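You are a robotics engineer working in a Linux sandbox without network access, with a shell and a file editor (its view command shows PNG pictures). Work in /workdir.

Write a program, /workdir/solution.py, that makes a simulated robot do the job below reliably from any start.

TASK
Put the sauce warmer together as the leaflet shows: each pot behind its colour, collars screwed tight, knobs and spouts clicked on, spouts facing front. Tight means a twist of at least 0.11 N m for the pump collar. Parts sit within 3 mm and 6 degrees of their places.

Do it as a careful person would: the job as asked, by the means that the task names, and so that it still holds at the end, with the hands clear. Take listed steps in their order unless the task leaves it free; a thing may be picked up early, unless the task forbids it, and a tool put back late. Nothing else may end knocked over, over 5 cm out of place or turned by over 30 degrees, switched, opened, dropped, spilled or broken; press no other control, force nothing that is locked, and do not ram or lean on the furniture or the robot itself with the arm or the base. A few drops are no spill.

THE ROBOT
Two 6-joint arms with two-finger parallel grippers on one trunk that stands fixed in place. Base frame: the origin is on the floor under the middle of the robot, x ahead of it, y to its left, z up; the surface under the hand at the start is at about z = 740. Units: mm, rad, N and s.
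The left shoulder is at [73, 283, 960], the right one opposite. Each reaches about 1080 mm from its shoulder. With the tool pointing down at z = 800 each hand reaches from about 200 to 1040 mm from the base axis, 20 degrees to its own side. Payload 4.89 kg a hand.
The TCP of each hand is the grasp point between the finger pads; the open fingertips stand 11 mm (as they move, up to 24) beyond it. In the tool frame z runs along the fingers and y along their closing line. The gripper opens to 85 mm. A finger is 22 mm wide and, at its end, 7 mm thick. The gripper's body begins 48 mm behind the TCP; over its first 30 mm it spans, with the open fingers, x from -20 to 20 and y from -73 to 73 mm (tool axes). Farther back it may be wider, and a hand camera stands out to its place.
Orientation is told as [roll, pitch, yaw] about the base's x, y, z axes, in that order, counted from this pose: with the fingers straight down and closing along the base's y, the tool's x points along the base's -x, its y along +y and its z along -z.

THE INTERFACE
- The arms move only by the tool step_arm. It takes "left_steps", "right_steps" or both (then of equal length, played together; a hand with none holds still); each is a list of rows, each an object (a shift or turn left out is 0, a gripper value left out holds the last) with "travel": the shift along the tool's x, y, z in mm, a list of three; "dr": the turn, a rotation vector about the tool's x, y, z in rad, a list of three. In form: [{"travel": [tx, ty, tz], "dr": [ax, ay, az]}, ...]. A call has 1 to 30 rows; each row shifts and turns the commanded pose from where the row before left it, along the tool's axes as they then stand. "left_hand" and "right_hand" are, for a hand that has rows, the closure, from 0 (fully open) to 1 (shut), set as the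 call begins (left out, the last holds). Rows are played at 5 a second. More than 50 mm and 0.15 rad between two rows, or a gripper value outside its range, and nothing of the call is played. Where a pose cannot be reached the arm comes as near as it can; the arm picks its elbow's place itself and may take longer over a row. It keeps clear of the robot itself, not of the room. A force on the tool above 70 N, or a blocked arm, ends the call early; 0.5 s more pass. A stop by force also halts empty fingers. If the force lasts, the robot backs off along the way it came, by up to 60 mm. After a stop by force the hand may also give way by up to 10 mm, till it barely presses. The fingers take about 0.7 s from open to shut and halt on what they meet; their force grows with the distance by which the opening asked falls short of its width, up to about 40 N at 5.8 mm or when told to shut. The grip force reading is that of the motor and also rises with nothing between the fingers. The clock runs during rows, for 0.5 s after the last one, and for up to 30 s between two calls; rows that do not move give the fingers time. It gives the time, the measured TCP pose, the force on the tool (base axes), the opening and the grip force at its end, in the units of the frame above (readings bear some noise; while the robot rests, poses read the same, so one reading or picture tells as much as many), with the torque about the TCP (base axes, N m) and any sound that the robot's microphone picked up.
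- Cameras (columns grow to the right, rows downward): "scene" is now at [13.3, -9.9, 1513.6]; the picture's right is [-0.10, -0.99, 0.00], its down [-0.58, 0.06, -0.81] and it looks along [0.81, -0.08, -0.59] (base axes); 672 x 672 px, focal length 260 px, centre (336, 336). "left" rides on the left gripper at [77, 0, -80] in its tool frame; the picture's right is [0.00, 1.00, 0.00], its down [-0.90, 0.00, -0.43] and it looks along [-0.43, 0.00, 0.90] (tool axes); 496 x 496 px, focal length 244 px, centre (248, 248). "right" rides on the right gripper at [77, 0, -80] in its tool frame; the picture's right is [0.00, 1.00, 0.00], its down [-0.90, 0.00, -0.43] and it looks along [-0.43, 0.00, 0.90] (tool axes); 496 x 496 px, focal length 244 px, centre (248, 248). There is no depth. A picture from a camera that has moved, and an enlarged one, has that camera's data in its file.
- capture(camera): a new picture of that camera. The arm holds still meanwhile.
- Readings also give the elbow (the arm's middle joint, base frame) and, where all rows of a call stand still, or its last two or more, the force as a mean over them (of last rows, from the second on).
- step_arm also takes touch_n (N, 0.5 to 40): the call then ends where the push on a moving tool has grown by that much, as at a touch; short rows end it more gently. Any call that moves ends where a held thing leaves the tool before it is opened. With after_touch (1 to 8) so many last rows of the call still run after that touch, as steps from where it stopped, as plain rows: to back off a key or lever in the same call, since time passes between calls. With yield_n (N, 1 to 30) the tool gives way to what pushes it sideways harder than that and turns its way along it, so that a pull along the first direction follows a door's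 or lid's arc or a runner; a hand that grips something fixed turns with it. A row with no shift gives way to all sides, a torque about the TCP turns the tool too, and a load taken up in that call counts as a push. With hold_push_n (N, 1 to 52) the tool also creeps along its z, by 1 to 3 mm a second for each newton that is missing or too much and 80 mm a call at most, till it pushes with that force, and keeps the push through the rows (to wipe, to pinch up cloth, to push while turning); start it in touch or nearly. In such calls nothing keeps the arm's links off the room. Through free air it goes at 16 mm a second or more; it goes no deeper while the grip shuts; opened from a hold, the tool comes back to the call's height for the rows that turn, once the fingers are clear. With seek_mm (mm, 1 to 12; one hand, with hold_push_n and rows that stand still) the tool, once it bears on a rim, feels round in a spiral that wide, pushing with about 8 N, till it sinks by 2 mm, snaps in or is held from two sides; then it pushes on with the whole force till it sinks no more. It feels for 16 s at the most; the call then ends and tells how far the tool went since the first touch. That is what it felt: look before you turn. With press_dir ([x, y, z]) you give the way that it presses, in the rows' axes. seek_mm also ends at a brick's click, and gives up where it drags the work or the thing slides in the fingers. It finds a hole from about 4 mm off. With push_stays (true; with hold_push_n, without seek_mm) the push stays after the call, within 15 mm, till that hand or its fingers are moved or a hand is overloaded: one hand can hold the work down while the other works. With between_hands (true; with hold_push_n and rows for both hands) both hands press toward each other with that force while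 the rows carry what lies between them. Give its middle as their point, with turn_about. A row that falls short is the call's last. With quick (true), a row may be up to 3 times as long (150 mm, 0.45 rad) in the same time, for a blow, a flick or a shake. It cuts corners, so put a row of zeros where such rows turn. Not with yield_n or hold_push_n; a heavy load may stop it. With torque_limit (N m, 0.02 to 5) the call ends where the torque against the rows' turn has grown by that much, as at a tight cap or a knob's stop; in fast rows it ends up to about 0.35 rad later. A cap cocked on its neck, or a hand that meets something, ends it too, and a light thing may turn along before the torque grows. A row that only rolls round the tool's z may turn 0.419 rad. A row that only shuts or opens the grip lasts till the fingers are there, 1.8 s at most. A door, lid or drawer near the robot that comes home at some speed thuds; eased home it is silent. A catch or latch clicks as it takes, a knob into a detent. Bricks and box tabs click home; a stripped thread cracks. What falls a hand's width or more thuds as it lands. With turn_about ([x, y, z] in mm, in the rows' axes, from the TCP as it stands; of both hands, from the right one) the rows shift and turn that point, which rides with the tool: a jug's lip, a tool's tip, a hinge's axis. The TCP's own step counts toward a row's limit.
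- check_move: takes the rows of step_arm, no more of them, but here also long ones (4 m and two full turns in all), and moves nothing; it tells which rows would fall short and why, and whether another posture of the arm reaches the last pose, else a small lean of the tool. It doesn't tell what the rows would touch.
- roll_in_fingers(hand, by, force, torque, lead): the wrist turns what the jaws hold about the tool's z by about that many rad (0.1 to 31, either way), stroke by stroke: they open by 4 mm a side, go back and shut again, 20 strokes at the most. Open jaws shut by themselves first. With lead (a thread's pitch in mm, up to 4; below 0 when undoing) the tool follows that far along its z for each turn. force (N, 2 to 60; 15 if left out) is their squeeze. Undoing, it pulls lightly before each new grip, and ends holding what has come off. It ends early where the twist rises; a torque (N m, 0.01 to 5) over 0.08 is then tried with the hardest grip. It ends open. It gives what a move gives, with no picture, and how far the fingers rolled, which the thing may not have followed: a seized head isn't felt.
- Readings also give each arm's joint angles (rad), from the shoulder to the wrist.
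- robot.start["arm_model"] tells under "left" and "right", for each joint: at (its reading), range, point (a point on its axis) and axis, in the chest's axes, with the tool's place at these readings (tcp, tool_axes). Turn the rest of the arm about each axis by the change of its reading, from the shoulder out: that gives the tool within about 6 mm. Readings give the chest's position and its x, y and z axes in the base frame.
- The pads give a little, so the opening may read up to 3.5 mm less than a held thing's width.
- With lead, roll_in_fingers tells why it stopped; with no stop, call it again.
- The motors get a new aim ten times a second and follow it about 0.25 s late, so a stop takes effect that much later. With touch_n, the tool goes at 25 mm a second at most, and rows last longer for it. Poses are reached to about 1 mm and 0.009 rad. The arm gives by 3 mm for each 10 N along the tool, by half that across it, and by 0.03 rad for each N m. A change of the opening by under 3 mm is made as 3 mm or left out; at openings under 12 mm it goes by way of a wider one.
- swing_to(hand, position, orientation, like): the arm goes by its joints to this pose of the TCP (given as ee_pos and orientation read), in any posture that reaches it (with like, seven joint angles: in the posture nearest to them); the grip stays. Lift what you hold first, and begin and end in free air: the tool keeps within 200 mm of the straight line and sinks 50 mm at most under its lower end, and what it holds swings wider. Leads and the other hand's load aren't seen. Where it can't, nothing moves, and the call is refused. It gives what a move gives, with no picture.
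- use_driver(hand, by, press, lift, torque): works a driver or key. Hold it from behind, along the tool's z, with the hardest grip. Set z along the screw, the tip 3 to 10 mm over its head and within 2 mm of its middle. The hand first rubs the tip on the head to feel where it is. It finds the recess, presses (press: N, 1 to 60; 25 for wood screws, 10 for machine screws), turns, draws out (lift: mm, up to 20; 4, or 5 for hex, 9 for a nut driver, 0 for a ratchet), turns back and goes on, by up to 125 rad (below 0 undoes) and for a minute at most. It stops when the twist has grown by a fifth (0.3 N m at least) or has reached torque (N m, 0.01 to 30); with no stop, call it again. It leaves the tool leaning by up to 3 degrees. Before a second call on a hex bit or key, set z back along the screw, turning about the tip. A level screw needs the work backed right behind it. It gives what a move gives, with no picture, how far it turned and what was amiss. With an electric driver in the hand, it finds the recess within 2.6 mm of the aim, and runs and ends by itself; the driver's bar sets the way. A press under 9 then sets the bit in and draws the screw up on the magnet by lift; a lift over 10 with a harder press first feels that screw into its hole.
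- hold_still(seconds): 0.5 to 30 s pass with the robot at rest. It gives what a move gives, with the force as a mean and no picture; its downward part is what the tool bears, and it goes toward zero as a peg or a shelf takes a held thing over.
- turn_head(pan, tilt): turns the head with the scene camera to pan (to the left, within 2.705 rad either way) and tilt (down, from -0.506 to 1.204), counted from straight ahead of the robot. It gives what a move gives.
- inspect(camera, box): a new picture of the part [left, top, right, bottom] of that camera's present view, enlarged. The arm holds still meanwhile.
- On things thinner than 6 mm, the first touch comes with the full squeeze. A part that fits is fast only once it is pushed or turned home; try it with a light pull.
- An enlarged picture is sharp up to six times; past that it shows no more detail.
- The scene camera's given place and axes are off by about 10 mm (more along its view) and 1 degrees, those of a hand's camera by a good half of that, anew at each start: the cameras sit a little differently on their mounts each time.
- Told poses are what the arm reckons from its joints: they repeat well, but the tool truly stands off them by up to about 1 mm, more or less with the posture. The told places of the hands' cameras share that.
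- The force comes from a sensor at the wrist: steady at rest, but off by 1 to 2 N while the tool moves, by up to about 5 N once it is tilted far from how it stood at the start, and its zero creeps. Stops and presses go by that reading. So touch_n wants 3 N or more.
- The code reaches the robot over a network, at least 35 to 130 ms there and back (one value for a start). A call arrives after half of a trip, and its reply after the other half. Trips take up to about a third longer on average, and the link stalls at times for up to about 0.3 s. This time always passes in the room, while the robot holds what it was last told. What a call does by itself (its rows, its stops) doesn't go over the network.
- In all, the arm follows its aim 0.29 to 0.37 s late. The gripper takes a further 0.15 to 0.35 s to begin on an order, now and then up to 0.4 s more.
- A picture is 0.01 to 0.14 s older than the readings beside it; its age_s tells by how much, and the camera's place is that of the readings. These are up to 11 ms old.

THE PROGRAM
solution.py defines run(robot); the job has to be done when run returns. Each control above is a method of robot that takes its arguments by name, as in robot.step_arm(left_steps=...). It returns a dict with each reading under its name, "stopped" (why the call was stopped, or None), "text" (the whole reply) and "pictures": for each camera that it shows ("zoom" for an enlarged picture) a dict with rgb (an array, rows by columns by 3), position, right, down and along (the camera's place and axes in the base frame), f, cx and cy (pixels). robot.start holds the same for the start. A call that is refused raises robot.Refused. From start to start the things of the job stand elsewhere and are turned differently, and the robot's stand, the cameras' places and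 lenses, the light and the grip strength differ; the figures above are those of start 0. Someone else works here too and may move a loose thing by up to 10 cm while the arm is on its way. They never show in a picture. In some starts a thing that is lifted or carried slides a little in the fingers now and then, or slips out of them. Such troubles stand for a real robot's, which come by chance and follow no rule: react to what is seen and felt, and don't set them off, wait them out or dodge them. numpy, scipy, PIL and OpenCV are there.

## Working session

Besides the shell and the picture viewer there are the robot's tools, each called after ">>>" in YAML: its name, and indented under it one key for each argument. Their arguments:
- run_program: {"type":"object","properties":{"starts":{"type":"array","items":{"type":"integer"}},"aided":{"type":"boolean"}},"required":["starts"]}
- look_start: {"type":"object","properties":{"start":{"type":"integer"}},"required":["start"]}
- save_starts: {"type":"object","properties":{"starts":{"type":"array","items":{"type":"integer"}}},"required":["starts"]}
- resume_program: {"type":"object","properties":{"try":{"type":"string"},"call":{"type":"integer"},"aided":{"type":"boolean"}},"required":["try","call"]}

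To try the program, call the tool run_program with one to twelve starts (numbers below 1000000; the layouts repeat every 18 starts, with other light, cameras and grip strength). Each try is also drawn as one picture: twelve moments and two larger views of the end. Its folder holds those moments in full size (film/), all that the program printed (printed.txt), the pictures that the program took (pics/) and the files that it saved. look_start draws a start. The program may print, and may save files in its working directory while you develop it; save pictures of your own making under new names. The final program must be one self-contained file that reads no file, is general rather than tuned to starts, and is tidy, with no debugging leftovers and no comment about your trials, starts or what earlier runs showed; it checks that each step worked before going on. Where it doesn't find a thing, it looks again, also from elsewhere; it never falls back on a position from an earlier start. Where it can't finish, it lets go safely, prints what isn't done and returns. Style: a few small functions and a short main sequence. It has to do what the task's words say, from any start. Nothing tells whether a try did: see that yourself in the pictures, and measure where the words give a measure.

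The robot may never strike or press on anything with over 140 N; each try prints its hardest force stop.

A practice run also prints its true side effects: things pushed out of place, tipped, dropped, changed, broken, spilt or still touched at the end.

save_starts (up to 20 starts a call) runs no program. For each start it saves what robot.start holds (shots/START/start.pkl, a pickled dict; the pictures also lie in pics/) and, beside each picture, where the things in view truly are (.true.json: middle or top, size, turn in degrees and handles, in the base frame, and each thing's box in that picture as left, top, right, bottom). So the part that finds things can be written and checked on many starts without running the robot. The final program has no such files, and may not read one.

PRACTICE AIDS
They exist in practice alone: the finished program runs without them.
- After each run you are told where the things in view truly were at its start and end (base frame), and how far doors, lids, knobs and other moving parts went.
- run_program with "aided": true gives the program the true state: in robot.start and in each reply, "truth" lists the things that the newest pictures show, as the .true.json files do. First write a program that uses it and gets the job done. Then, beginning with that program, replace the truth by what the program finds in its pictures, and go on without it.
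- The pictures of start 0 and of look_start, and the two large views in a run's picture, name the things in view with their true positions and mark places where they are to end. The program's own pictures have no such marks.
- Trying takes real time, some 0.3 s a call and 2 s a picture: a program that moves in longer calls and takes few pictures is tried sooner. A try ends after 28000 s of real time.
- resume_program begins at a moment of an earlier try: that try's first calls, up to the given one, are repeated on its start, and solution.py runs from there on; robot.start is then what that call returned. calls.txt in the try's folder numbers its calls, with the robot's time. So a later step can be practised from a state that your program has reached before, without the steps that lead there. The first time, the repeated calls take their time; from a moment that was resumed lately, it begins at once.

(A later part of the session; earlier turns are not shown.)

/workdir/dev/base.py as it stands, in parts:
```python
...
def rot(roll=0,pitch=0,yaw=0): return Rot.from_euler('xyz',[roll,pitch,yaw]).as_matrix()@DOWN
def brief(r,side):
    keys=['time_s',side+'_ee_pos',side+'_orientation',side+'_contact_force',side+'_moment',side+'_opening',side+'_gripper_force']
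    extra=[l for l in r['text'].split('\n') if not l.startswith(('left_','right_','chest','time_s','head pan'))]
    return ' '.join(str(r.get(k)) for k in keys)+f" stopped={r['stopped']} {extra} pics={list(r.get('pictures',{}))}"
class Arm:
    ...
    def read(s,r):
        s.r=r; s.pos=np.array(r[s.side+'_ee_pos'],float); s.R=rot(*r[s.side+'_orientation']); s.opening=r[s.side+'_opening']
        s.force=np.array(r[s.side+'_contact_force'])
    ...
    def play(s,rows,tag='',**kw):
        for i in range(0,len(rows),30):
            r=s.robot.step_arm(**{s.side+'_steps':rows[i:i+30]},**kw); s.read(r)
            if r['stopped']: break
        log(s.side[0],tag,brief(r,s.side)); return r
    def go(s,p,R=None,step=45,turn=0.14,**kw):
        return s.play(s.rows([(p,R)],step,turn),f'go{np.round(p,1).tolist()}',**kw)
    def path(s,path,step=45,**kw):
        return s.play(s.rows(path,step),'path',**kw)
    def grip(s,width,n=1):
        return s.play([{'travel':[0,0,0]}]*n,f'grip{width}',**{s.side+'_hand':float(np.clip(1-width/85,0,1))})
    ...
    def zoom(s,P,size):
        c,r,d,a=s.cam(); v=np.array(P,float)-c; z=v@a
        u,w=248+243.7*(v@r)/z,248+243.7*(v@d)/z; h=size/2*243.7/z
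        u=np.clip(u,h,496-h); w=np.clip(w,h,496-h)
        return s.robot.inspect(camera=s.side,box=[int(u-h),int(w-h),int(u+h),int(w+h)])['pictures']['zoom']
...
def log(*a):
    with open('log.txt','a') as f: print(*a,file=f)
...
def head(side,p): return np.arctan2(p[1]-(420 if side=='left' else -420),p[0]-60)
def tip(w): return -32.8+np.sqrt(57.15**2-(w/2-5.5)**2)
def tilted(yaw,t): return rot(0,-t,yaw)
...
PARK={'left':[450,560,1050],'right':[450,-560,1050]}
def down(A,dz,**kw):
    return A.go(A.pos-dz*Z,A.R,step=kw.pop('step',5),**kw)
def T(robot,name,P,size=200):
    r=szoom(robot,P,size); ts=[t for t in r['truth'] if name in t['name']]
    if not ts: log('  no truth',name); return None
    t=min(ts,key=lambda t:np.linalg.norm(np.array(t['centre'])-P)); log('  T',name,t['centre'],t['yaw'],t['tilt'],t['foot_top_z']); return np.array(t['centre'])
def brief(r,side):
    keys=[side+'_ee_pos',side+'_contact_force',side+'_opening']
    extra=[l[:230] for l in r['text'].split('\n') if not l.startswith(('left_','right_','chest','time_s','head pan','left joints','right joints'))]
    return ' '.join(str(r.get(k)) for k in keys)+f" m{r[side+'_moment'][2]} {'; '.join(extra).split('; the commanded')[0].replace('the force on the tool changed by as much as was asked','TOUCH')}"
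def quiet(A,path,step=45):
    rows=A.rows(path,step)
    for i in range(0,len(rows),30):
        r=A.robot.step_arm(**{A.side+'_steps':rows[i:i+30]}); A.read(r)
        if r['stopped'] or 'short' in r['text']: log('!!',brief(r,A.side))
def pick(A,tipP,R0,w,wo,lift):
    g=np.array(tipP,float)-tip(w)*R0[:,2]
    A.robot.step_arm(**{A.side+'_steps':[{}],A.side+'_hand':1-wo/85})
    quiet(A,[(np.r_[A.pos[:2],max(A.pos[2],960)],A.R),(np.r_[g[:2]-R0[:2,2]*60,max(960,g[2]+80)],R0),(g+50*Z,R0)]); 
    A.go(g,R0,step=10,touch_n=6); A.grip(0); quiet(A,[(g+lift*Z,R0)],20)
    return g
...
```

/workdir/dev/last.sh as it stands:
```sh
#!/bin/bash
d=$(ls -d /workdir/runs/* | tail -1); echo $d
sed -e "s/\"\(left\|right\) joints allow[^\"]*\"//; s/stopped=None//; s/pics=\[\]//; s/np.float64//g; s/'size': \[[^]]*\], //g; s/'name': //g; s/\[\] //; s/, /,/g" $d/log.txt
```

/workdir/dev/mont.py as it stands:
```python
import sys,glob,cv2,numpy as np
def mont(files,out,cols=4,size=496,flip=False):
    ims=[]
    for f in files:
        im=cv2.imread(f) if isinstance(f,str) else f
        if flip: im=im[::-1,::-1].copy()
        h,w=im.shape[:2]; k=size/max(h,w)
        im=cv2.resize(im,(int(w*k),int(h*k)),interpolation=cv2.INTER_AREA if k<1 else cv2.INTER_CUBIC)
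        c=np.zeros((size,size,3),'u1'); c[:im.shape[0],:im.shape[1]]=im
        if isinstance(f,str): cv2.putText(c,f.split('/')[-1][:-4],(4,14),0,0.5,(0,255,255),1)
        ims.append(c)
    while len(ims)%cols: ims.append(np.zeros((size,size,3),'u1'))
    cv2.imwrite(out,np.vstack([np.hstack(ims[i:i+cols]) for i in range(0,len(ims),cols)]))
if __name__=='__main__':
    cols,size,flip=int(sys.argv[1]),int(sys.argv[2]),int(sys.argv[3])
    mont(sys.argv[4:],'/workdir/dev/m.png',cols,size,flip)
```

View /workdir/dev/m.png

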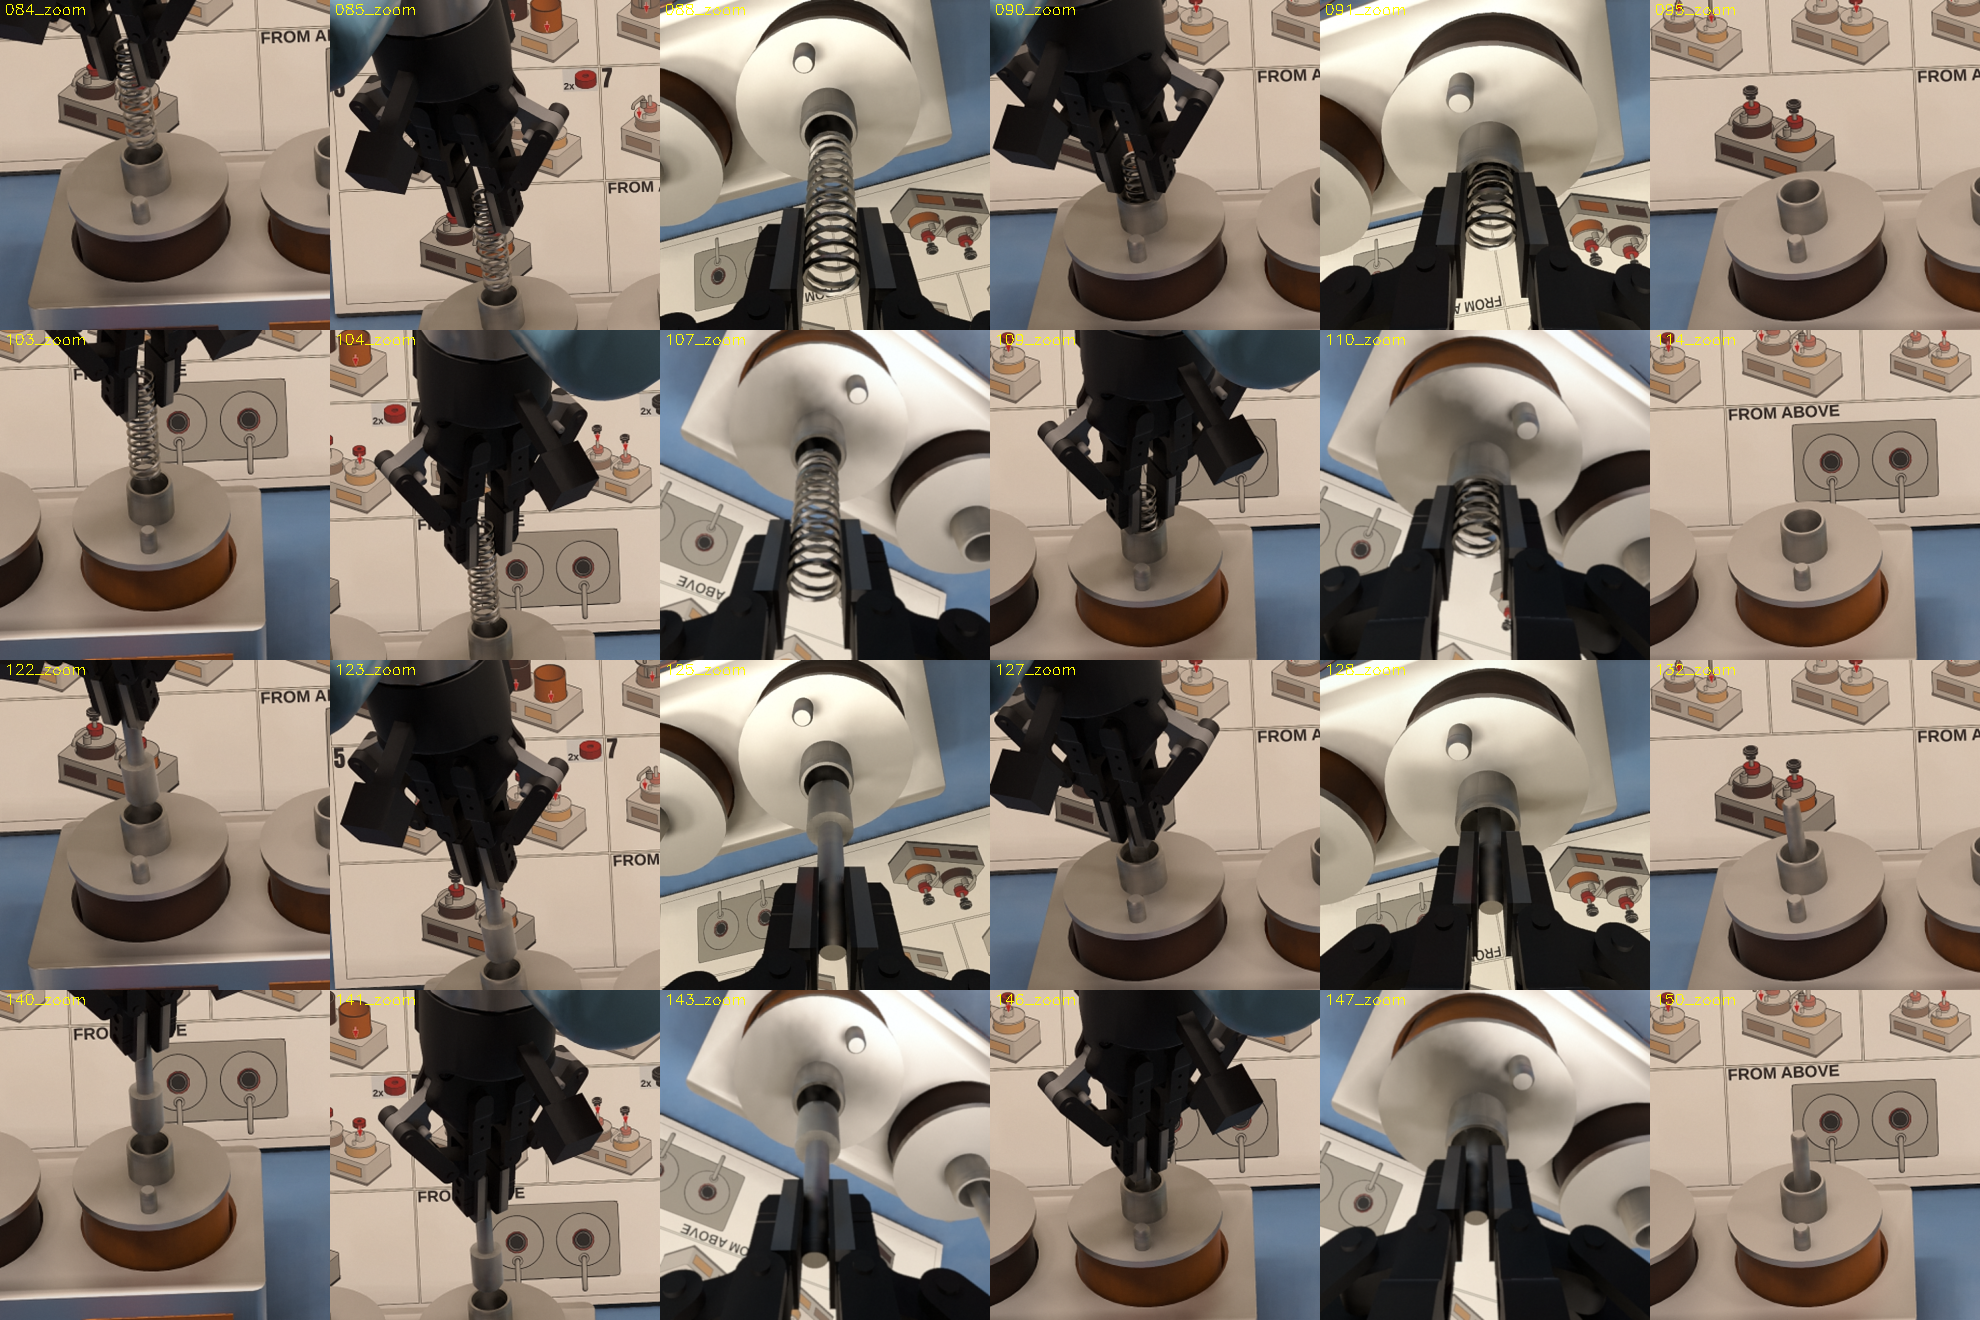

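```bash
cd /workdir; cat >> dev/base.py <<'EOF'
SCENE={'position':np.array([13.3,-9.9,1513.6]),'right':np.array([-0.0996,-0.995,0.0]),'down':np.array([-0.5833,0.0584,-0.8101]),'along':np.array([0.8061,-0.0807,-0.5862]),'f':259.5,'cx':336,'cy':336}
def szoom(robot,P,size):
    p=SCENE; v=np.array(P,float)-p['position']; z=v@p['along']
    u,w=p['cx']+p['f']*(v@p['right'])/z,p['cy']+p['f']*(v@p['down'])/z; h=size/2*p['f']/z
    return robot.inspect(camera='scene',box=[int(u-h),int(w-h),int(u+h),int(w+h)])
def HT(A,names,P):
    r=A.robot.capture(camera=A.side)
    for name in names:
        ts=[t for t in r['truth'] if name in t['name']]
        if not ts: continue
        t=min(ts,key=lambda t:np.linalg.norm(np.array(t['centre'])-P)); log('  T',name,t['centre'],t['yaw'],t['tilt'],t['foot_top_z'],{k:v for k,v in t.items() if k not in('name','centre','size','yaw','tilt','foot_top_z')})
EOF
cat > dev/e5.py <<'EOF'
def run(robot):
    L,R=Arm(robot,'left'),Arm(robot,'right')
    L.read(robot.hold_still(seconds=0.5)); R.read(L.r)
    for A,P,W in [(L,[692,165],np.array([815,125.5,880])),(R,[644,38],np.array([807.5,9,880]))]:
        R0,R1=tilted(head(A.side,P),0),tilted(1.5,0)
        g=pick(A,[*P,747],R0,39,60,190)
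        g1=np.r_[W[:2],917+7+6]-tip(39)*R1[:,2]
        quiet(A,[(g1+10*Z,R1),(g1,R1)],30)
        b=T(robot,'plunger',W); c=T(robot,'collar',g1); A.go(A.pos+np.r_[b[:2]-c[:2],0],R1); A.zoom(A.pos-30*Z,110)
        down(A,60,step=3,touch_n=4); HT(A,['collar','plunger','body'],W); A.zoom(A.pos-30*Z,110)
        if A is L:
            for k in range(3):
                r=robot.roll_in_fingers(hand='left',by=6.3,force=15,torque=0.16,lead=3); A.read(r); log(brief(r,'left')); HT(A,['collar','plunger','body'],W)
                if 'tight' in r['text'] or 'twist' in r['text']: break
        else:
            for k in range(6):
                for j in range(3):
                    A.play([{'dr':[0,0,0.15]}]*7,'turn',hold_push_n=6,torque_limit=0.16)
                    if A.r['stopped']: break
                    HT(A,['collar','body'],W)
                if A.r['stopped']: break
                A.grip(47); A.play([{'dr':[0,0,-0.35]}]*9,'back'); A.grip(0)
            HT(A,['collar','plunger','body','pot'],W)
        A.grip(55); quiet(A,[(A.pos+70*Z,A.R),(PARK[A.side],rot())]); T(robot,'collar',W,130)
EOF
cat dev/base.py dev/e5.py > solution.py
```

```text
(no output)
```

>>> resume_program:
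  try: "runs/006_start0"
  call: 123
  aided: true

```text
start 0: the program ran to its end; ended at 400 s after 81 calls; force stops 0; side effects: none; picture: runs/007_start0/film.png
truly, at the start (base frame, mm): sauce warmer housing middle [811.0, 67.0, 780.0], turned -93.0 degrees; brown sauce pot middle [838.0, -174.0, 790.0], turned -8.0 degrees; pump body middle [955.0, 479.0, 801.0], turned -169.0 degrees; pump spring middle [782.0, 273.0, 775.0], turned 81.0 degrees; plunger middle [729.0, 293.0, 786.0], turned -93.0 degrees; orange sauce pot middle [895.0, 273.0, 790.0], turned -92.0 degrees; pump body middle [987.0, -325.0, 801.0], turned -73.0 degrees; pump spring middle [825.0, -324.0, 775.0], turned 171.0 degrees; plunger middle [732.0, -180.0, 786.0], turned -100.0 degrees; pump collar middle [692.0, 165.0, 748.0], turned -90.0 degrees; spout middle [706.0, 346.0, 785.0], turned -93.0 degrees; pump knob middle [628.0, 160.0, 753.0], turned -137.0 degrees; pump collar middle [644.0, 38.0, 748.0], turned -68.0 degrees; spout middle [698.0, -227.0, 785.0], turned -100.0 degrees; pump knob middle [695.0, -46.0, 753.0], turned -79.0 degrees; draining block middle [732.0, -180.0, 768.0], turned -100.0 degrees
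truly, at the end (base frame, mm): sauce warmer housing middle [811.0, 67.0, 780.0], turned -93.0 degrees; brown sauce pot middle [816.0, 127.0, 802.0], turned 5.0 degrees; pump body middle [816.0, 128.0, 819.0], turned -117.0 degrees; plunger middle [816.0, 128.0, 874.0], turned -127.0 degrees; orange sauce pot middle [807.0, 8.0, 802.0], turned -116.0 degrees; pump body middle [806.0, 8.0, 819.0], turned -98.0 degrees; plunger middle [805.0, 8.0, 874.0], turned -94.0 degrees; pump collar middle [816.0, 128.0, 876.0], turned 13.0 degrees; spout middle [706.0, 346.0, 785.0], turned -93.0 degrees; pump knob middle [628.0, 160.0, 753.0], turned -137.0 degrees; pump collar middle [806.0, 8.0, 877.0], turned -172.0 degrees; spout middle [698.0, -227.0, 785.0], turned -100.0 degrees; pump knob middle [695.0, -46.0, 753.0], turned -79.0 degrees
```

```bash
cd /workdir; dev/last.sh; d=$(ls -d runs/* | tail -1); python3 dev/mont.py 5 390 0 $(ls $d/pics/*zoom.png | grep -v 000_ | tail -10); tail -1 $d/calls.txt
```

```text
/workdir/runs/007_start0
l go[692.0,165.0,769.6] [692.2,165.4,768.8] [-0.2,-0.1,0.3] 60.5 m0.0 
l grip0 [692.2,165.4,769.0] [-0.2,0.0,0.5] 38.5 m-0.01 
  T plunger [815.0,126.0,874.0] -103.0 0 [832.0,917.0]
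  T collar [815.0,125.0,931.0] 17.0 0 [923.0,939.0]
l go[814.6,126.7,952.1] [814.7,126.5,952.4] [0.2,0.1,-0.2] 38.5 m0.01 
l go[814.7,126.5,892.4] [814.8,126.0,903.2] [-0.4,-0.1,1.0] 38.5 m-0.01 stopped in row 19 (left hand): TOUCH
  T collar [815.0,126.0,882.0] 18.0 0 [874.0,890.0] {}
  T plunger [815.0,127.0,874.0] -103.0 0 [832.0,917.0] {}
  T body [815.0,126.0,819.0] -92.0 0 [758.0,880.0] {}
[815.6,126.7,901.2] [-0.2,-0.1,0.3] 57.2 m-0.01 fingers rolled: 6.301; strokes: 3
  T collar [815.0,126.0,880.0] 16.0 0 [872.0,888.0] {}
  T plunger [816.0,126.0,874.0] -107.0 0 [832.0,917.0] {}
  T body [815.0,126.0,819.0] -97.0 0 [758.0,880.0] {}
[815.5,127.0,899.9] [-0.1,0.3,0.0] 57.2 m-0.01 fingers rolled: 6.301; strokes: 3
  T collar [815.0,126.0,878.0] 16.0 0 [870.0,886.0] {}
  T plunger [816.0,127.0,874.0] -115.0 0 [832.0,917.0] {}
  T body [815.0,126.0,819.0] -104.0 0 [758.0,880.0] {}
[815.0,128.3,898.1] [0.1,0.2,0.0] 57.2 m-0.02 fingers rolled: 6.301; strokes: 3
  T collar [816.0,128.0,876.0] 13.0 0 [868.0,884.0] {}
  T plunger [816.0,128.0,874.0] -127.0 0 [832.0,917.0] {}
  T body [816.0,128.0,819.0] -117.0 0 [758.0,880.0] {}
l grip55 [815.1,128.1,898.9] [-0.1,0.3,-0.1] 54.5 m-0.01 
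  T collar [816.0,128.0,876.0] 13.0 0 [868.0,884.0]
r go[644.0,38.0,769.6] [643.7,38.1,769.3] [0.0,-0.3,0.7] 60.5 m-0.01 
r grip0 [643.7,38.2,769.3] [0.3,-0.2,-0.1] 37.5 m0.0 
  T plunger [807.0,9.0,874.0] -89.0 0 [832.0,917.0]
  T collar [807.0,8.0,931.0] -20.0 0 [923.0,940.0]
r go[807.1,8.2,952.6] [807.4,8.8,952.4] [-0.2,-0.4,0.2] 37.5 m-0.02 
r go[807.4,8.8,892.4] [807.4,8.8,903.5] [0.2,-0.1,0.5] 37.5 m-0.01 stopped in row 19 (right hand): TOUCH
  T collar [808.0,9.0,882.0] -20.0 0 [874.0,890.0] {}
  T plunger [807.0,9.0,874.0] -89.0 0 [832.0,917.0] {}
  T body [808.0,9.0,819.0] -94.0 0 [758.0,880.0] {}
r turn [806.9,9.3,903.1] [-1.1,0.0,5.2] 37.5 m0.02 
  T collar [808.0,9.0,882.0] -80.0 0 [874.0,890.0] {}
  T body [808.0,9.0,819.0] -94.0 0 [758.0,880.0] {}
r turn [807.0,9.5,902.8] [0.5,1.7,5.7] 37.5 m0.01 
  T collar [808.0,9.0,882.0] -140.0 0 [873.0,890.0] {}
  T body [808.0,9.0,819.0] -94.0 0 [758.0,880.0] {}
r turn [807.5,9.3,902.6] [0.7,1.9,5.8] 37.5 m0.02 
  T collar [808.0,8.0,881.0] 160.0 0 [873.0,889.0] {}
  T body [808.0,9.0,819.0] -95.0 0 [758.0,880.0] {}
r grip47 [807.5,9.3,902.7] [-0.1,-0.1,0.3] 46.8 m0.01 
r back [807.5,8.7,899.0] [0.0,0.3,0.0] 46.8 m-0.01 
r grip0 [807.5,8.7,899.1] [1.1,0.3,1.1] 38.0 m0.0 
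r turn [807.6,8.7,898.7] [-0.3,-0.4,7.3] 38.0 m0.01 
  T collar [807.0,9.0,881.0] 100.0 0 [873.0,889.0] {}
  T body [808.0,9.0,819.0] -95.0 0 [758.0,880.0] {}
r turn [807.6,8.9,898.2] [-0.5,-0.2,5.3] 38.0 m0.02 
  T collar [808.0,9.0,880.0] 40.0 0 [872.0,889.0] {}
  T body [808.0,9.0,819.0] -95.0 0 [758.0,880.0] {}
r turn [807.7,8.9,897.8] [-0.4,-0.5,5.1] 38.0 m0.02 
  T collar [808.0,9.0,880.0] -21.0 0 [872.0,888.0] {}
  T body [808.0,9.0,819.0] -95.0 0 [758.0,880.0] {}
r grip47 [807.7,8.9,897.9] [0.3,-0.3,0.2] 46.8 m-0.01 
r back [807.6,8.8,894.9] [-0.3,0.0,0.5] 46.8 m0.0 
r grip0 [807.6,8.8,895.0] [0.1,0.2,0.3] 38.0 m-0.01 
r turn [807.6,8.8,894.7] [0.2,-0.1,5.9] 38.0 m0.02 
  T collar [808.0,9.0,880.0] -81.0 0 [872.0,888.0] {}
  T body [808.0,9.0,819.0] -95.0 0 [758.0,880.0] {}
r turn [807.4,8.6,894.2] [-0.7,0.0,6.1] 38.0 m0.02 
  T collar [808.0,9.0,879.0] -141.0 0 [871.0,888.0] {}
  T body [808.0,9.0,819.0] -95.0 0 [758.0,880.0] {}
r turn [807.5,8.6,893.9] [-0.4,-0.6,7.5] 38.0 m0.03 
  T collar [808.0,9.0,879.0] 159.0 0 [871.0,887.0] {}
  T body [808.0,9.0,819.0] -95.0 0 [758.0,880.0] {}
r grip47 [807.5,8.6,893.9] [0.0,-0.3,0.3] 46.8 m0.01 
r back [807.2,9.0,890.5] [-0.3,0.2,-0.2] 46.8 m0.01 
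r grip0 [807.2,9.0,890.7] [0.4,0.1,0.3] 38.0 m0.0 
r turn [808.1,8.2,890.5] [1.9,-1.6,5.1] 38.0 m0.03 
  T collar [806.0,7.0,879.0] 105.0 0 [871.0,887.0] {}
  T body [806.0,7.0,819.0] -89.0 0 [758.0,880.0] {}
r turn [807.8,7.3,890.2] [0.9,-4.1,5.9] 38.0 m0.04 
  T collar [806.0,8.0,879.0] 45.0 0 [871.0,887.0] {}
  T body [806.0,8.0,819.0] -89.0 0 [758.0,880.0] {}
r turn [807.4,7.7,889.8] [-1.2,-4.3,5.7] 38.0 m0.04 
  T collar [808.0,10.0,878.0] -15.0 0 [870.0,886.0] {}
  T body [807.0,9.0,819.0] -88.0 0 [758.0,880.0] {}
r grip47 [807.4,7.3,889.8] [0.4,0.0,0.0] 46.8 m0.0 
r back [807.4,9.3,886.4] [1.4,3.2,0.1] 46.8 m-0.08 
r grip0 [807.4,8.5,886.4] [-0.2,0.2,0.2] 38.8 m0.02 
r turn [808.5,8.0,886.3] [2.1,-2.7,5.5] 38.8 m0.02 
  T collar [806.0,6.0,878.0] -64.0 1 [870.0,886.0] {}
  T body [806.0,6.0,819.0] -76.0 1 [758.0,881.0] {}
r turn [808.5,7.0,885.9] [1.1,-3.2,6.2] 38.8 m0.03 
  T collar [806.0,9.0,878.0] -123.0 0 [869.0,886.0] {}
  T body [806.0,8.0,819.0] -74.0 0 [758.0,881.0] {}
r turn [808.0,6.4,885.6] [0.6,-0.5,0.0] 38.8 m-0.04 stopped in row 7 (right hand): the torque grew by the amount asked
  T collar [807.0,9.0,878.0] -171.0 0 [869.0,886.0] {}
  T plunger [807.0,9.0,875.0] -93.0 0 [832.0,917.0] {}
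  T body [808.0,9.0,819.0] -97.0 0 [758.0,880.0] {}
  T pot [808.0,8.0,802.0] -116.0 0 [752.0,852.0] {}
r grip55 [808.5,6.3,885.3] [1.8,-0.1,-1.2] 55.5 m-0.02 
  T collar [806.0,8.0,877.0] -172.0 0 [869.0,885.0]
204 400.3 s inspect
```

View /workdir/dev/m.png

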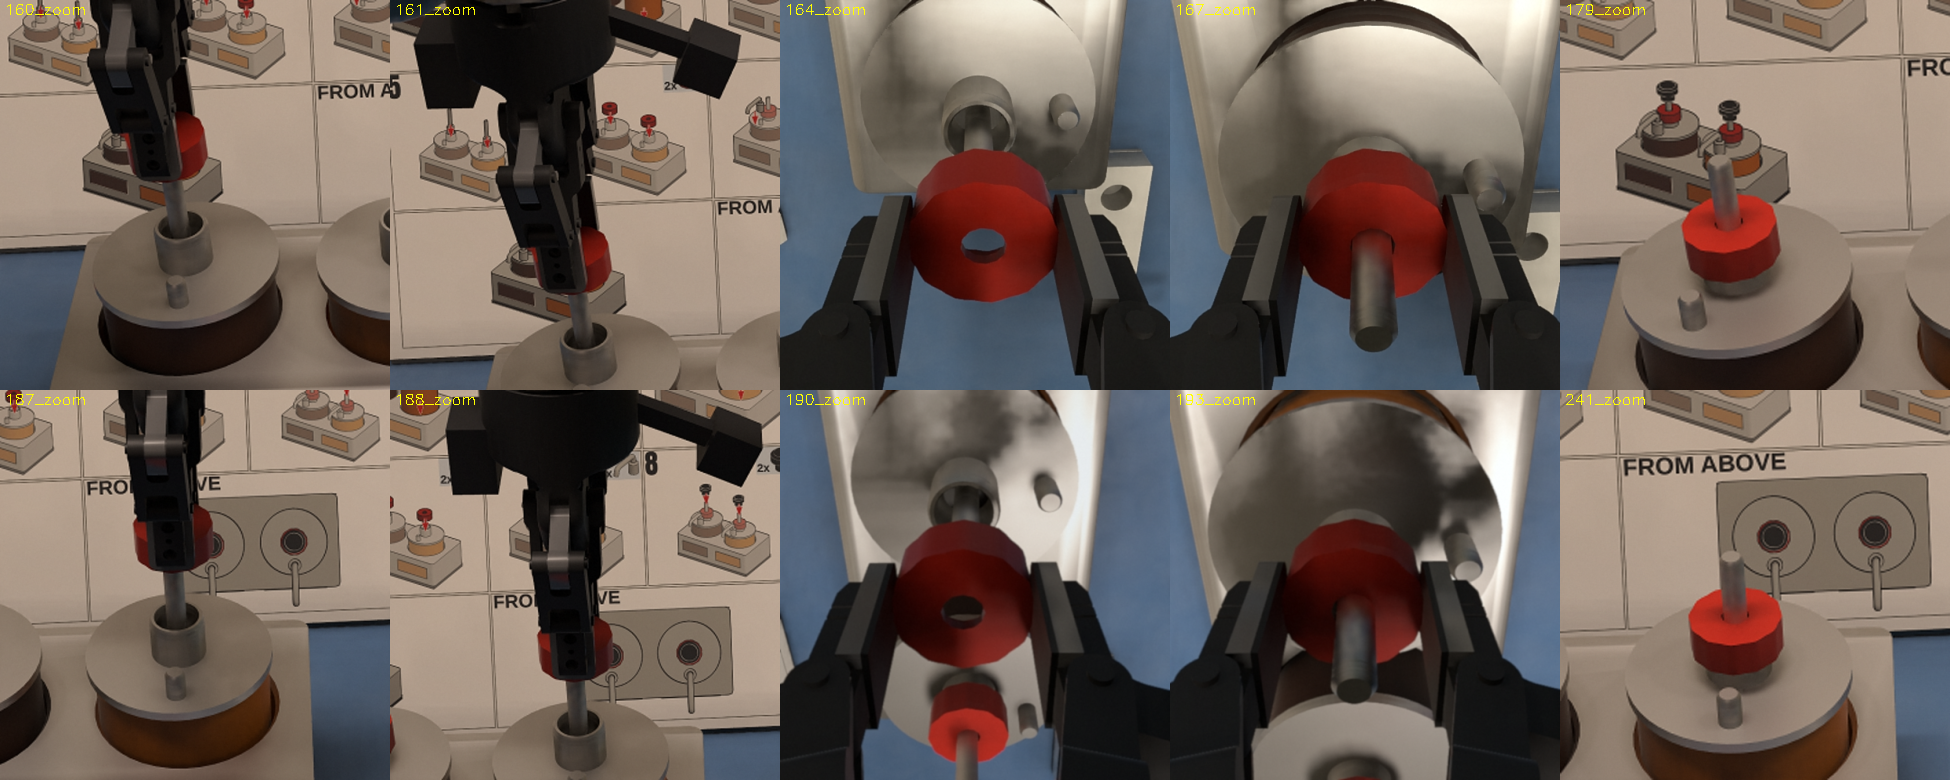

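```bash
cd /workdir; cat >> dev/base.py <<'EOF'
def RZ(a): return Rot.from_rotvec([0,0,a]).as_matrix()
def relrows(p,R,path):
    rows=[]
    for p1,R1 in path:
        rows.append({'travel':(R.T@(p1-p)).tolist(),'dr':Rot.from_matrix(R.T@R1).as_rotvec().tolist()}); p,R=p1,R1
    return rows
def arc(A,g,R,C,a,dz0,dz,tag,per=0.14,**kw):
    n=max(1,int(np.ceil(abs(a)/per))); path=[(g+dz0*Z,R)] if dz0 else []
    for i in range(1,n+1):
        Q=RZ(a*i/n); path.append((C+Q@(g-C)+(dz0+dz*i/n)*Z,Q@R))
    rows=relrows(g,R,path)
    if per>0.15:
        rows=[{'travel':[0,0,r['travel'][2]],'dr':[0,0,r['dr'][2]]} for r in rows]
    A.play(rows,tag,**kw); return path[-1]
def mom(A):
    r=A.robot.hold_still(seconds=1); A.read(r); log('   hold',r[A.side+'_contact_force'],r[A.side+'_moment'],r[A.side+'_orientation'],r[A.side+'_ee_pos'])
EOF
cat > dev/e6.py <<'EOF'
def run(robot):
    L,R=Arm(robot,'left'),Arm(robot,'right')
    L.read(robot.hold_still(seconds=0.5)); R.read(L.r)
    for A,P,W,t,D,per in [(L,[692,165],np.array([815,125.5,880]),0,4.8,0.14),(R,[644,38],np.array([807.5,9,880]),0.25,2.0,0.14)]:
        h=head(A.side,W)
        R0,R1=tilted(head(A.side,P),t),tilted(h+D/2,t)
        g=pick(A,[*P,747.5],R0,39,60,190)
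        g1=np.r_[W[:2],917+7+6]-tip(39)*R1[:,2]
        quiet(A,[(g1+10*Z,R1),(g1,R1)],30)
        b=T(robot,'plunger',W); c=T(robot,'collar',g1); A.go(A.pos+np.r_[b[:2]-c[:2],0],R1)
        down(A,60,step=3,touch_n=4); mom(A)
        g,Rm=A.pos.copy(),A.R.copy(); C=g+tip(39)*Rm[:,2]
        tot=0
        while tot<25:
            g,Rm=arc(A,g,Rm,C,-D,-3,-D/np.pi,'turn',per,torque_limit=0.09); tot+=D
            if A.r['stopped']: break
            HT(A,['collar','body'],W)
            A.play(relrows(g,Rm,[(g+3*Z,Rm)]),'up'); g=g+3*Z
            A.robot.step_arm(**{A.side+'_steps':[{}],A.side+'_hand':1-48/85})
            g,Rm=arc(A,g,Rm,C,D,0,0,'back',0.4 if t==0 else per)
            A.robot.step_arm(**{A.side+'_steps':[{}],A.side+'_hand':1})
        mom(A); HT(A,['collar','body','pot'],W)
        g,Rm=A.pos.copy(),A.R.copy()
        for push,n in [(8,4),(8,4),(14,4),(20,4)]:
            for k in range(n):
                g,Rm=arc(A,g,Rm,C,-0.08,-push if k==0 else 0,0,'fine'); mom(A)
            HT(A,['collar','body','pot'],W)
            A.play(relrows(g,Rm,[(g+push*Z,Rm)]),'up'); g=g+push*Z
        mom(A)
        A.grip(55); quiet(A,[(A.pos+70*Z,A.R),(PARK[A.side],rot())]); T(robot,'collar',W,130)
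EOF
cat dev/base.py dev/e6.py > solution.py
```

```text
(no output)
```

>>> resume_program:
  try: "runs/006_start0"
  call: 123
  aided: true

```text
start 0: the program ran to its end; ended at 547 s after 199 calls; force stops 1, the hardest at 70 N; side effects: none; picture: runs/008_start0/film.png
truly, at the start (base frame, mm): sauce warmer housing middle [811.0, 67.0, 780.0], turned -93.0 degrees; brown sauce pot middle [838.0, -174.0, 790.0], turned -8.0 degrees; pump body middle [955.0, 479.0, 801.0], turned -169.0 degrees; pump spring middle [782.0, 273.0, 775.0], turned 81.0 degrees; plunger middle [729.0, 293.0, 786.0], turned -93.0 degrees; orange sauce pot middle [895.0, 273.0, 790.0], turned -92.0 degrees; pump body middle [987.0, -325.0, 801.0], turned -73.0 degrees; pump spring middle [825.0, -324.0, 775.0], turned 171.0 degrees; plunger middle [732.0, -180.0, 786.0], turned -100.0 degrees; pump collar middle [692.0, 165.0, 748.0], turned -90.0 degrees; spout middle [706.0, 346.0, 785.0], turned -93.0 degrees; pump knob middle [628.0, 160.0, 753.0], turned -137.0 degrees; pump collar middle [644.0, 38.0, 748.0], turned -68.0 degrees; spout middle [698.0, -227.0, 785.0], turned -100.0 degrees; pump knob middle [695.0, -46.0, 753.0], turned -79.0 degrees; draining block middle [732.0, -180.0, 768.0], turned -100.0 degrees
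truly, at the end (base frame, mm): sauce warmer housing middle [811.0, 67.0, 780.0], turned -93.0 degrees; brown sauce pot middle [816.0, 127.0, 802.0], turned -32.0 degrees; pump body middle [815.0, 126.0, 819.0], turned -155.0 degrees; plunger middle [816.0, 126.0, 874.0], turned 176.0 degrees; orange sauce pot middle [808.0, 7.0, 802.0], turned -145.0 degrees; pump body middle [808.0, 7.0, 819.0], turned -137.0 degrees; plunger middle [807.0, 7.0, 874.0], turned -133.0 degrees; pump collar middle [815.0, 126.0, 876.0], turned -15.0 degrees; spout middle [706.0, 346.0, 785.0], turned -93.0 degrees; pump knob middle [628.0, 160.0, 753.0], turned -137.0 degrees; pump collar middle [808.0, 7.0, 876.0], turned -62.0 degrees; spout middle [698.0, -227.0, 785.0], turned -100.0 degrees; pump knob middle [695.0, -46.0, 753.0], turned -79.0 degrees
```

```bash
cd /workdir; dev/last.sh | grep -v " up \| fine .*m[-0-9.]* $\| back .*m[-0-9.]* $" | sed 's/ {}//'; d=$(ls -d runs/* | tail -1); tail -1 $d/calls.txt
```

```text
/workdir/runs/008_start0
l go[692.0,165.0,770.1] [691.9,165.3,769.3] [-0.2,-0.1,0.3] 60.5 m0.0 
l grip0 [691.9,165.3,769.5] [-0.3,0.1,0.6] 38.5 m-0.01 
  T plunger [815.0,126.0,874.0] -103.0 0 [832.0,917.0]
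  T collar [815.0,125.0,931.0] 48.0 0 [922.0,939.0]
l go[815.4,126.0,952.0] [815.3,125.2,952.1] [-0.3,0.0,0.2] 38.5 m0.0 
l go[815.3,125.2,892.1] [815.4,125.6,903.8] [-0.3,-0.1,1.3] 38.5 m0.0 stopped in row 18 (left hand): TOUCH
   hold [-0.2,0.1,0.4] [0.02,-0.09,0.0] [0.002,0.002,2.028] [815.4,125.6,903.8]
l turn [815.8,126.0,902.2] [0.1,-0.4,3.0] 38.5 m0.02 
  T collar [815.0,125.0,881.0] 133.0 0 [873.0,889.0]
  T body [815.0,125.0,819.0] -93.0 0 [758.0,880.0]
l turn [815.0,125.7,902.1] [1.7,-0.4,2.1] 38.0 m0.01 
  T collar [815.0,125.0,879.0] -142.0 0 [871.0,887.0]
  T body [815.0,125.0,819.0] -95.0 0 [758.0,880.0]
l turn [815.3,125.6,902.2] [-0.8,-0.1,4.1] 38.0 m0.03 
  T collar [816.0,126.0,878.0] -58.0 0 [870.0,886.0]
  T body [816.0,126.0,819.0] -98.0 0 [758.0,880.0]
l turn [814.9,125.4,902.3] [-0.6,0.0,2.4] 38.5 m0.08 
  T collar [816.0,126.0,876.0] 29.0 0 [868.0,884.0]
  T body [816.0,126.0,819.0] -125.0 0 [758.0,880.0]
l turn [814.6,126.0,904.1] [-0.4,0.6,1.1] 38.8 m-0.08 stopped in row 3 (left hand): the torque grew by the amount asked
   hold [-0.4,0.4,0.2] [-0.02,0.01,-0.04] [-0.023,0.002,1.991] [814.7,125.9,904.1]
  T collar [815.0,126.0,876.0] 27.0 0 [868.0,884.0]
  T body [815.0,126.0,819.0] -124.0 0 [758.0,880.0]
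  T pot [815.0,126.0,802.0] -14.0 0 [752.0,852.0]
   hold [-1.8,1.1,14.5] [-0.05,0.14,0.06] [-0.024,0.003,1.915] [814.9,125.9,904.0]
   hold [-1.8,1.0,14.2] [0.01,0.09,0.07] [-0.026,0.007,1.835] [815.1,125.9,903.9]
   hold [0.0,0.9,13.7] [-0.11,-0.06,0.1] [-0.026,0.002,1.759] [815.6,125.4,904.0]
   hold [-1.5,1.3,14.3] [-0.03,-0.03,0.1] [-0.026,0.003,1.674] [815.8,125.3,904.0]
  T collar [816.0,125.0,876.0] 9.0 0 [868.0,884.0]
  T body [816.0,125.0,819.0] -131.0 0 [758.0,880.0]
  T pot [816.0,126.0,802.0] -18.0 0 [752.0,852.0]
   hold [0.2,1.6,14.4] [-0.06,-0.07,0.1] [-0.028,0.002,1.597] [815.5,125.4,904.0]
   hold [0.2,1.2,14.1] [-0.03,-0.07,0.1] [-0.028,0.003,1.519] [815.5,125.3,904.0]
   hold [0.2,0.9,14.1] [-0.01,-0.04,0.08] [-0.028,0.004,1.44] [815.5,125.2,904.0]
   hold [0.2,1.1,14.2] [0.01,-0.09,0.11] [-0.028,0.003,1.358] [815.4,125.2,904.0]
  T collar [816.0,125.0,876.0] -9.0 0 [868.0,884.0]
  T body [816.0,125.0,819.0] -149.0 0 [758.0,880.0]
  T pot [816.0,126.0,802.0] -30.0 0 [752.0,852.0]
   hold [-3.0,3.0,24.4] [0.01,-0.26,0.18] [-0.035,0.001,1.283] [815.9,125.9,903.8]
   hold [-6.9,5.3,27.6] [-0.18,-0.79,0.11] [-0.056,-0.005,1.196] [815.1,126.4,905.5]
   hold [-13.1,6.7,31.9] [-0.23,-0.43,0.01] [-0.042,-0.002,1.115] [813.8,126.6,907.0]
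l fine [814.1,126.7,908.6] [-0.5,0.7,3.9] 9.5 m0.0 stops so far: 1,the hardest at 70 N; stopped in row 1 (left hand): the force on the tool passed its limit at 70 N (the readings are from after the stop)
   hold [-1.5,1.1,5.1] [-0.02,0.03,0.0] [-0.037,0.0,1.054] [813.7,126.8,908.6]
  T collar [815.0,126.0,876.0] -14.0 0 [868.0,884.0]
  T body [815.0,126.0,819.0] -155.0 0 [758.0,880.0]
  T pot [815.0,126.0,802.0] -32.0 0 [752.0,852.0]
l fine [813.6,126.7,908.4] [-3.3,0.2,15.6] 9.5 m0.04 stops so far: 1,the hardest at 70 N
   hold [-2.4,0.3,15.6] [0.15,0.27,0.01] [-0.035,-0.002,0.983] [813.7,126.7,908.4]
l fine [813.8,126.5,908.4] [-1.9,-0.9,15.5] 9.5 m0.06 stops so far: 1,the hardest at 70 N
   hold [-2.2,-1.2,15.5] [0.1,0.18,0.03] [-0.032,-0.001,0.899] [813.8,126.7,908.4]
l fine [813.7,126.5,908.4] [-2.1,0.0,15.6] 9.5 m0.05 stops so far: 1,the hardest at 70 N
   hold [-1.9,0.0,15.5] [0.14,0.22,0.02] [-0.031,-0.007,0.82] [813.8,126.5,908.4]
l fine [813.8,126.9,908.4] [-2.3,0.2,15.5] 9.5 m0.02 stops so far: 1,the hardest at 70 N
   hold [-2.5,0.3,15.7] [0.14,0.29,0.01] [-0.035,-0.005,0.74] [813.9,126.9,908.4]
  T collar [816.0,126.0,876.0] -15.0 0 [868.0,884.0]
  T body [816.0,126.0,819.0] -155.0 0 [758.0,880.0]
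  T pot [815.0,127.0,802.0] -32.0 0 [752.0,852.0]
   hold [0.0,0.1,-0.4] [-0.02,-0.02,-0.01] [-0.035,-0.004,0.738] [813.2,127.1,920.5]
l grip55 [813.2,127.1,920.5] [-0.2,0.1,0.2] 54.8 m-0.01 stops so far: 1,the hardest at 70 N
  T collar [815.0,126.0,876.0] -15.0 0 [868.0,884.0]
r go[639.6,34.5,769.4] [640.4,34.4,769.0] [0.1,-0.4,0.3] 60.5 m0.03 stops so far: 1,the hardest at 70 N
r grip0 [640.1,34.5,769.2] [0.4,-0.3,-0.3] 37.5 m0.03 stops so far: 1,the hardest at 70 N
  T plunger [807.0,9.0,874.0] -89.0 0 [832.0,917.0]
  T collar [807.0,9.0,931.0] -19.0 0 [923.0,939.0]
r go[806.8,3.2,952.0] [806.8,3.2,951.6] [0.3,0.1,0.5] 37.5 m0.03 stops so far: 1,the hardest at 70 N
r go[806.8,3.2,891.6] [807.2,3.8,903.1] [0.6,-0.5,0.8] 37.5 m0.03 stops so far: 1,the hardest at 70 N; stopped in row 19 (right hand): TOUCH
   hold [1.1,-0.6,0.8] [0.04,0.13,0.05] [0.003,-0.251,1.519] [807.2,3.8,903.1]
r turn [802.5,11.7,902.4] [-0.2,-0.2,6.4] 37.5 m0.03 stops so far: 1,the hardest at 70 N
  T collar [808.0,9.0,882.0] -133.0 0 [873.0,890.0]
  T body [808.0,9.0,819.0] -94.0 0 [758.0,880.0]
r back [806.9,4.2,901.8] [0.3,0.2,0.3] 48.0 m0.01 stops so far: 1,the hardest at 70 N
r turn [802.9,11.7,901.5] [-0.7,-1.4,6.5] 38.8 m0.02 stops so far: 1,the hardest at 70 N
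  T collar [808.0,9.0,881.0] 112.0 0 [873.0,889.0]
  T body [808.0,9.0,819.0] -94.0 0 [758.0,880.0]
r back [807.3,4.3,901.4] [0.3,0.0,-0.1] 48.8 m0.01 stops so far: 1,the hardest at 70 N
r turn [803.3,11.8,900.3] [0.2,-0.2,6.4] 38.8 m0.01 stops so far: 1,the hardest at 70 N
  T collar [808.0,9.0,880.0] -2.0 0 [872.0,888.0]
  T body [808.0,9.0,819.0] -94.0 0 [758.0,880.0]
r back [807.5,4.5,899.6] [0.3,0.1,0.0] 48.8 m0.02 stops so far: 1,the hardest at 70 N
r turn [803.7,11.8,899.3] [-1.8,-2.6,6.8] 38.8 m0.03 stops so far: 1,the hardest at 70 N
  T collar [808.0,9.0,880.0] -116.0 0 [872.0,888.0]
  T body [808.0,9.0,819.0] -95.0 0 [758.0,880.0]
r back [808.1,5.2,899.0] [0.3,-0.2,-0.1] 48.0 m0.02 stops so far: 1,the hardest at 70 N
r turn [804.0,11.5,898.4] [1.4,-1.9,5.5] 38.8 m0.03 stops so far: 1,the hardest at 70 N
  T collar [808.0,9.0,879.0] 129.0 0 [871.0,887.0]
  T body [808.0,9.0,819.0] -95.0 0 [758.0,880.0]
r back [808.6,5.3,897.4] [0.1,0.2,0.1] 48.5 m0.0 stops so far: 1,the hardest at 70 N
r turn [804.2,11.7,897.1] [-1.8,-1.8,6.3] 38.8 m0.04 stops so far: 1,the hardest at 70 N
  T collar [809.0,9.0,878.0] 15.0 0 [870.0,886.0]
  T body [809.0,9.0,819.0] -95.0 0 [758.0,880.0]
r back [808.4,5.0,897.1] [0.1,-0.3,0.2] 48.5 m0.0 stops so far: 1,the hardest at 70 N
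r turn [804.3,11.4,896.2] [-1.0,-1.8,6.9] 38.0 m0.02 stops so far: 1,the hardest at 70 N
  T collar [809.0,9.0,878.0] -100.0 0 [870.0,886.0]
  T body [809.0,9.0,819.0] -95.0 0 [758.0,880.0]
r back [809.2,5.2,895.8] [0.2,0.0,-0.4] 48.0 m0.01 stops so far: 1,the hardest at 70 N
r turn [804.9,11.5,894.9] [0.3,-4.9,7.6] 38.5 m0.01 stops so far: 1,the hardest at 70 N
  T collar [808.0,9.0,877.0] 144.0 0 [869.0,885.0]
  T body [808.0,9.0,819.0] -95.0 0 [758.0,880.0]
r back [808.9,5.8,894.9] [0.0,-0.1,0.2] 48.5 m0.01 stops so far: 1,the hardest at 70 N
r turn [805.4,11.1,894.2] [0.8,-4.6,8.3] 38.8 m0.03 stops so far: 1,the hardest at 70 N
  T collar [809.0,9.0,876.0] 30.0 0 [868.0,884.0]
  T body [809.0,9.0,819.0] -94.0 0 [758.0,880.0]
r back [809.5,5.8,893.6] [0.0,-0.1,0.2] 47.5 m0.0 stops so far: 1,the hardest at 70 N
r turn [807.2,6.4,893.5] [1.1,-0.3,0.7] 38.8 m-0.02 stops so far: 1,the hardest at 70 N; stopped in row 7 (right hand): the torque grew by the amount asked
   hold [-0.1,-0.4,-0.1] [0.01,0.04,0.01] [-0.005,-0.251,0.969] [807.2,6.5,893.5]
  T collar [809.0,9.0,876.0] -1.0 0 [868.0,884.0]
  T body [809.0,9.0,819.0] -88.0 0 [758.0,880.0]
  T pot [809.0,8.0,802.0] -110.0 0 [752.0,852.0]
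r fine [807.1,6.5,893.4] [-3.1,-2.1,12.2] 38.8 m0.19 stops so far: 1,the hardest at 70 N
   hold [-3.2,-1.8,12.6] [-0.02,0.12,0.09] [-0.004,-0.258,0.89] [807.1,6.5,893.4]
r fine [806.9,6.8,893.4] [-3.3,-1.2,12.2] 38.8 m0.21 stops so far: 1,the hardest at 70 N
   hold [-3.4,-1.0,11.9] [0.15,0.12,0.12] [-0.005,-0.257,0.812] [806.9,6.8,893.4]
r fine [806.8,6.9,893.3] [-2.2,-1.4,12.0] 38.8 m0.2 stops so far: 1,the hardest at 70 N
   hold [-2.4,-1.2,12.5] [0.19,0.19,0.12] [-0.005,-0.258,0.73] [806.9,6.7,893.6]
r fine [807.0,6.1,893.4] [-1.2,-0.7,12.3] 38.8 m0.23 stops so far: 1,the hardest at 70 N
   hold [-0.9,-0.6,12.2] [0.13,0.14,0.1] [-0.007,-0.258,0.647] [807.0,6.2,893.4]
  T collar [810.0,8.0,876.0] -19.0 0 [868.0,884.0]
  T body [810.0,8.0,819.0] -94.0 0 [758.0,880.0]
  T pot [809.0,8.0,802.0] -113.0 0 [752.0,852.0]
r fine [806.9,7.2,893.5] [-1.6,-0.1,12.8] 38.8 m0.26 stops so far: 1,the hardest at 70 N
   hold [-1.7,0.7,12.8] [0.14,0.1,0.11] [-0.007,-0.258,0.567] [807.0,7.1,893.5]
r fine [807.2,7.0,893.5] [-0.7,0.2,12.4] 38.8 m0.23 stops so far: 1,the hardest at 70 N
   hold [-0.6,0.2,12.4] [0.14,0.02,0.1] [-0.005,-0.257,0.489] [807.2,7.0,893.5]
r fine [807.0,7.4,893.4] [0.2,0.3,12.5] 38.8 m0.19 stops so far: 1,the hardest at 70 N
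   hold [0.4,0.8,12.3] [0.11,-0.04,0.08] [-0.005,-0.262,0.41] [807.0,7.3,893.4]
r fine [806.8,6.9,893.4] [0.4,-0.1,12.4] 38.8 m0.25 stops so far: 1,the hardest at 70 N
   hold [-0.1,-0.3,12.4] [0.19,-0.02,0.13] [-0.005,-0.262,0.328] [806.8,6.9,893.4]
  T collar [810.0,8.0,876.0] -37.0 0 [868.0,884.0]
  T body [810.0,8.0,819.0] -112.0 0 [758.0,880.0]
  T pot [809.0,7.0,802.0] -125.0 0 [752.0,852.0]
r fine [806.5,7.7,892.4] [-3.1,-2.3,21.2] 38.8 m0.31 stops so far: 1,the hardest at 70 N
   hold [-2.7,-1.7,21.5] [-0.04,-0.02,0.15] [-0.003,-0.265,0.255] [806.5,7.7,892.4]
r fine [806.2,8.2,892.2] [-2.6,-1.9,21.8] 38.8 m0.34 stops so far: 1,the hardest at 70 N
   hold [-2.7,-1.9,21.2] [-0.02,0.0,0.15] [-0.002,-0.263,0.171] [806.2,8.2,892.1]
r fine [806.1,8.8,891.8] [-1.9,-0.3,21.2] 38.5 m0.35 stops so far: 1,the hardest at 70 N
   hold [-1.3,-0.3,21.4] [0.07,0.0,0.17] [-0.005,-0.265,0.096] [806.2,8.8,891.7]
r fine [805.9,9.1,891.4] [0.0,-0.6,21.1] 38.5 m0.38 stops so far: 1,the hardest at 70 N
   hold [-0.1,0.1,21.1] [0.04,-0.01,0.16] [0.0,-0.264,0.01] [805.9,9.1,891.4]
  T collar [809.0,9.0,876.0] -50.0 0 [868.0,884.0]
  T body [809.0,9.0,819.0] -125.0 0 [758.0,880.0]
  T pot [808.0,8.0,802.0] -136.0 0 [752.0,852.0]
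r fine [806.4,8.2,889.9] [-3.9,-4.1,26.3] 38.8 m0.35 stops so far: 1,the hardest at 70 N
   hold [-3.8,-4.0,26.2] [0.05,-0.15,0.2] [-0.002,-0.269,-0.072] [806.4,8.2,889.9]
r fine [806.6,8.7,888.7] [-1.8,-0.8,23.3] 38.8 m0.39 stops so far: 1,the hardest at 70 N
   hold [-1.0,-0.2,23.4] [-0.1,-0.08,0.16] [0.002,-0.267,-0.148] [806.6,8.6,888.7]
r fine [806.3,9.0,888.7] [0.0,-1.8,25.1] 38.8 m0.4 stops so far: 1,the hardest at 70 N
   hold [-1.1,-1.6,25.2] [-0.17,-0.06,0.19] [0.0,-0.265,-0.229] [806.4,9.0,888.7]
r fine [806.6,9.2,888.6] [-1.1,-1.1,25.4] 38.8 m0.41 stops so far: 1,the hardest at 70 N
   hold [-0.6,-0.3,25.3] [-0.27,-0.09,0.15] [0.002,-0.265,-0.305] [806.6,9.2,888.6]
  T collar [809.0,8.0,876.0] -62.0 0 [868.0,884.0]
  T body [809.0,8.0,819.0] -137.0 0 [758.0,880.0]
  T pot [808.0,8.0,802.0] -145.0 0 [752.0,852.0]
   hold [-0.1,-0.1,-0.6] [-0.04,-0.02,0.0] [-0.003,-0.251,-0.316] [805.4,8.1,892.4]
r grip55 [805.4,8.2,893.6] [-0.2,0.3,-0.6] 55.5 m-0.02 stops so far: 1,the hardest at 70 N
  T collar [808.0,7.0,876.0] -62.0 0 [868.0,884.0]
322 547.2 s inspect
```

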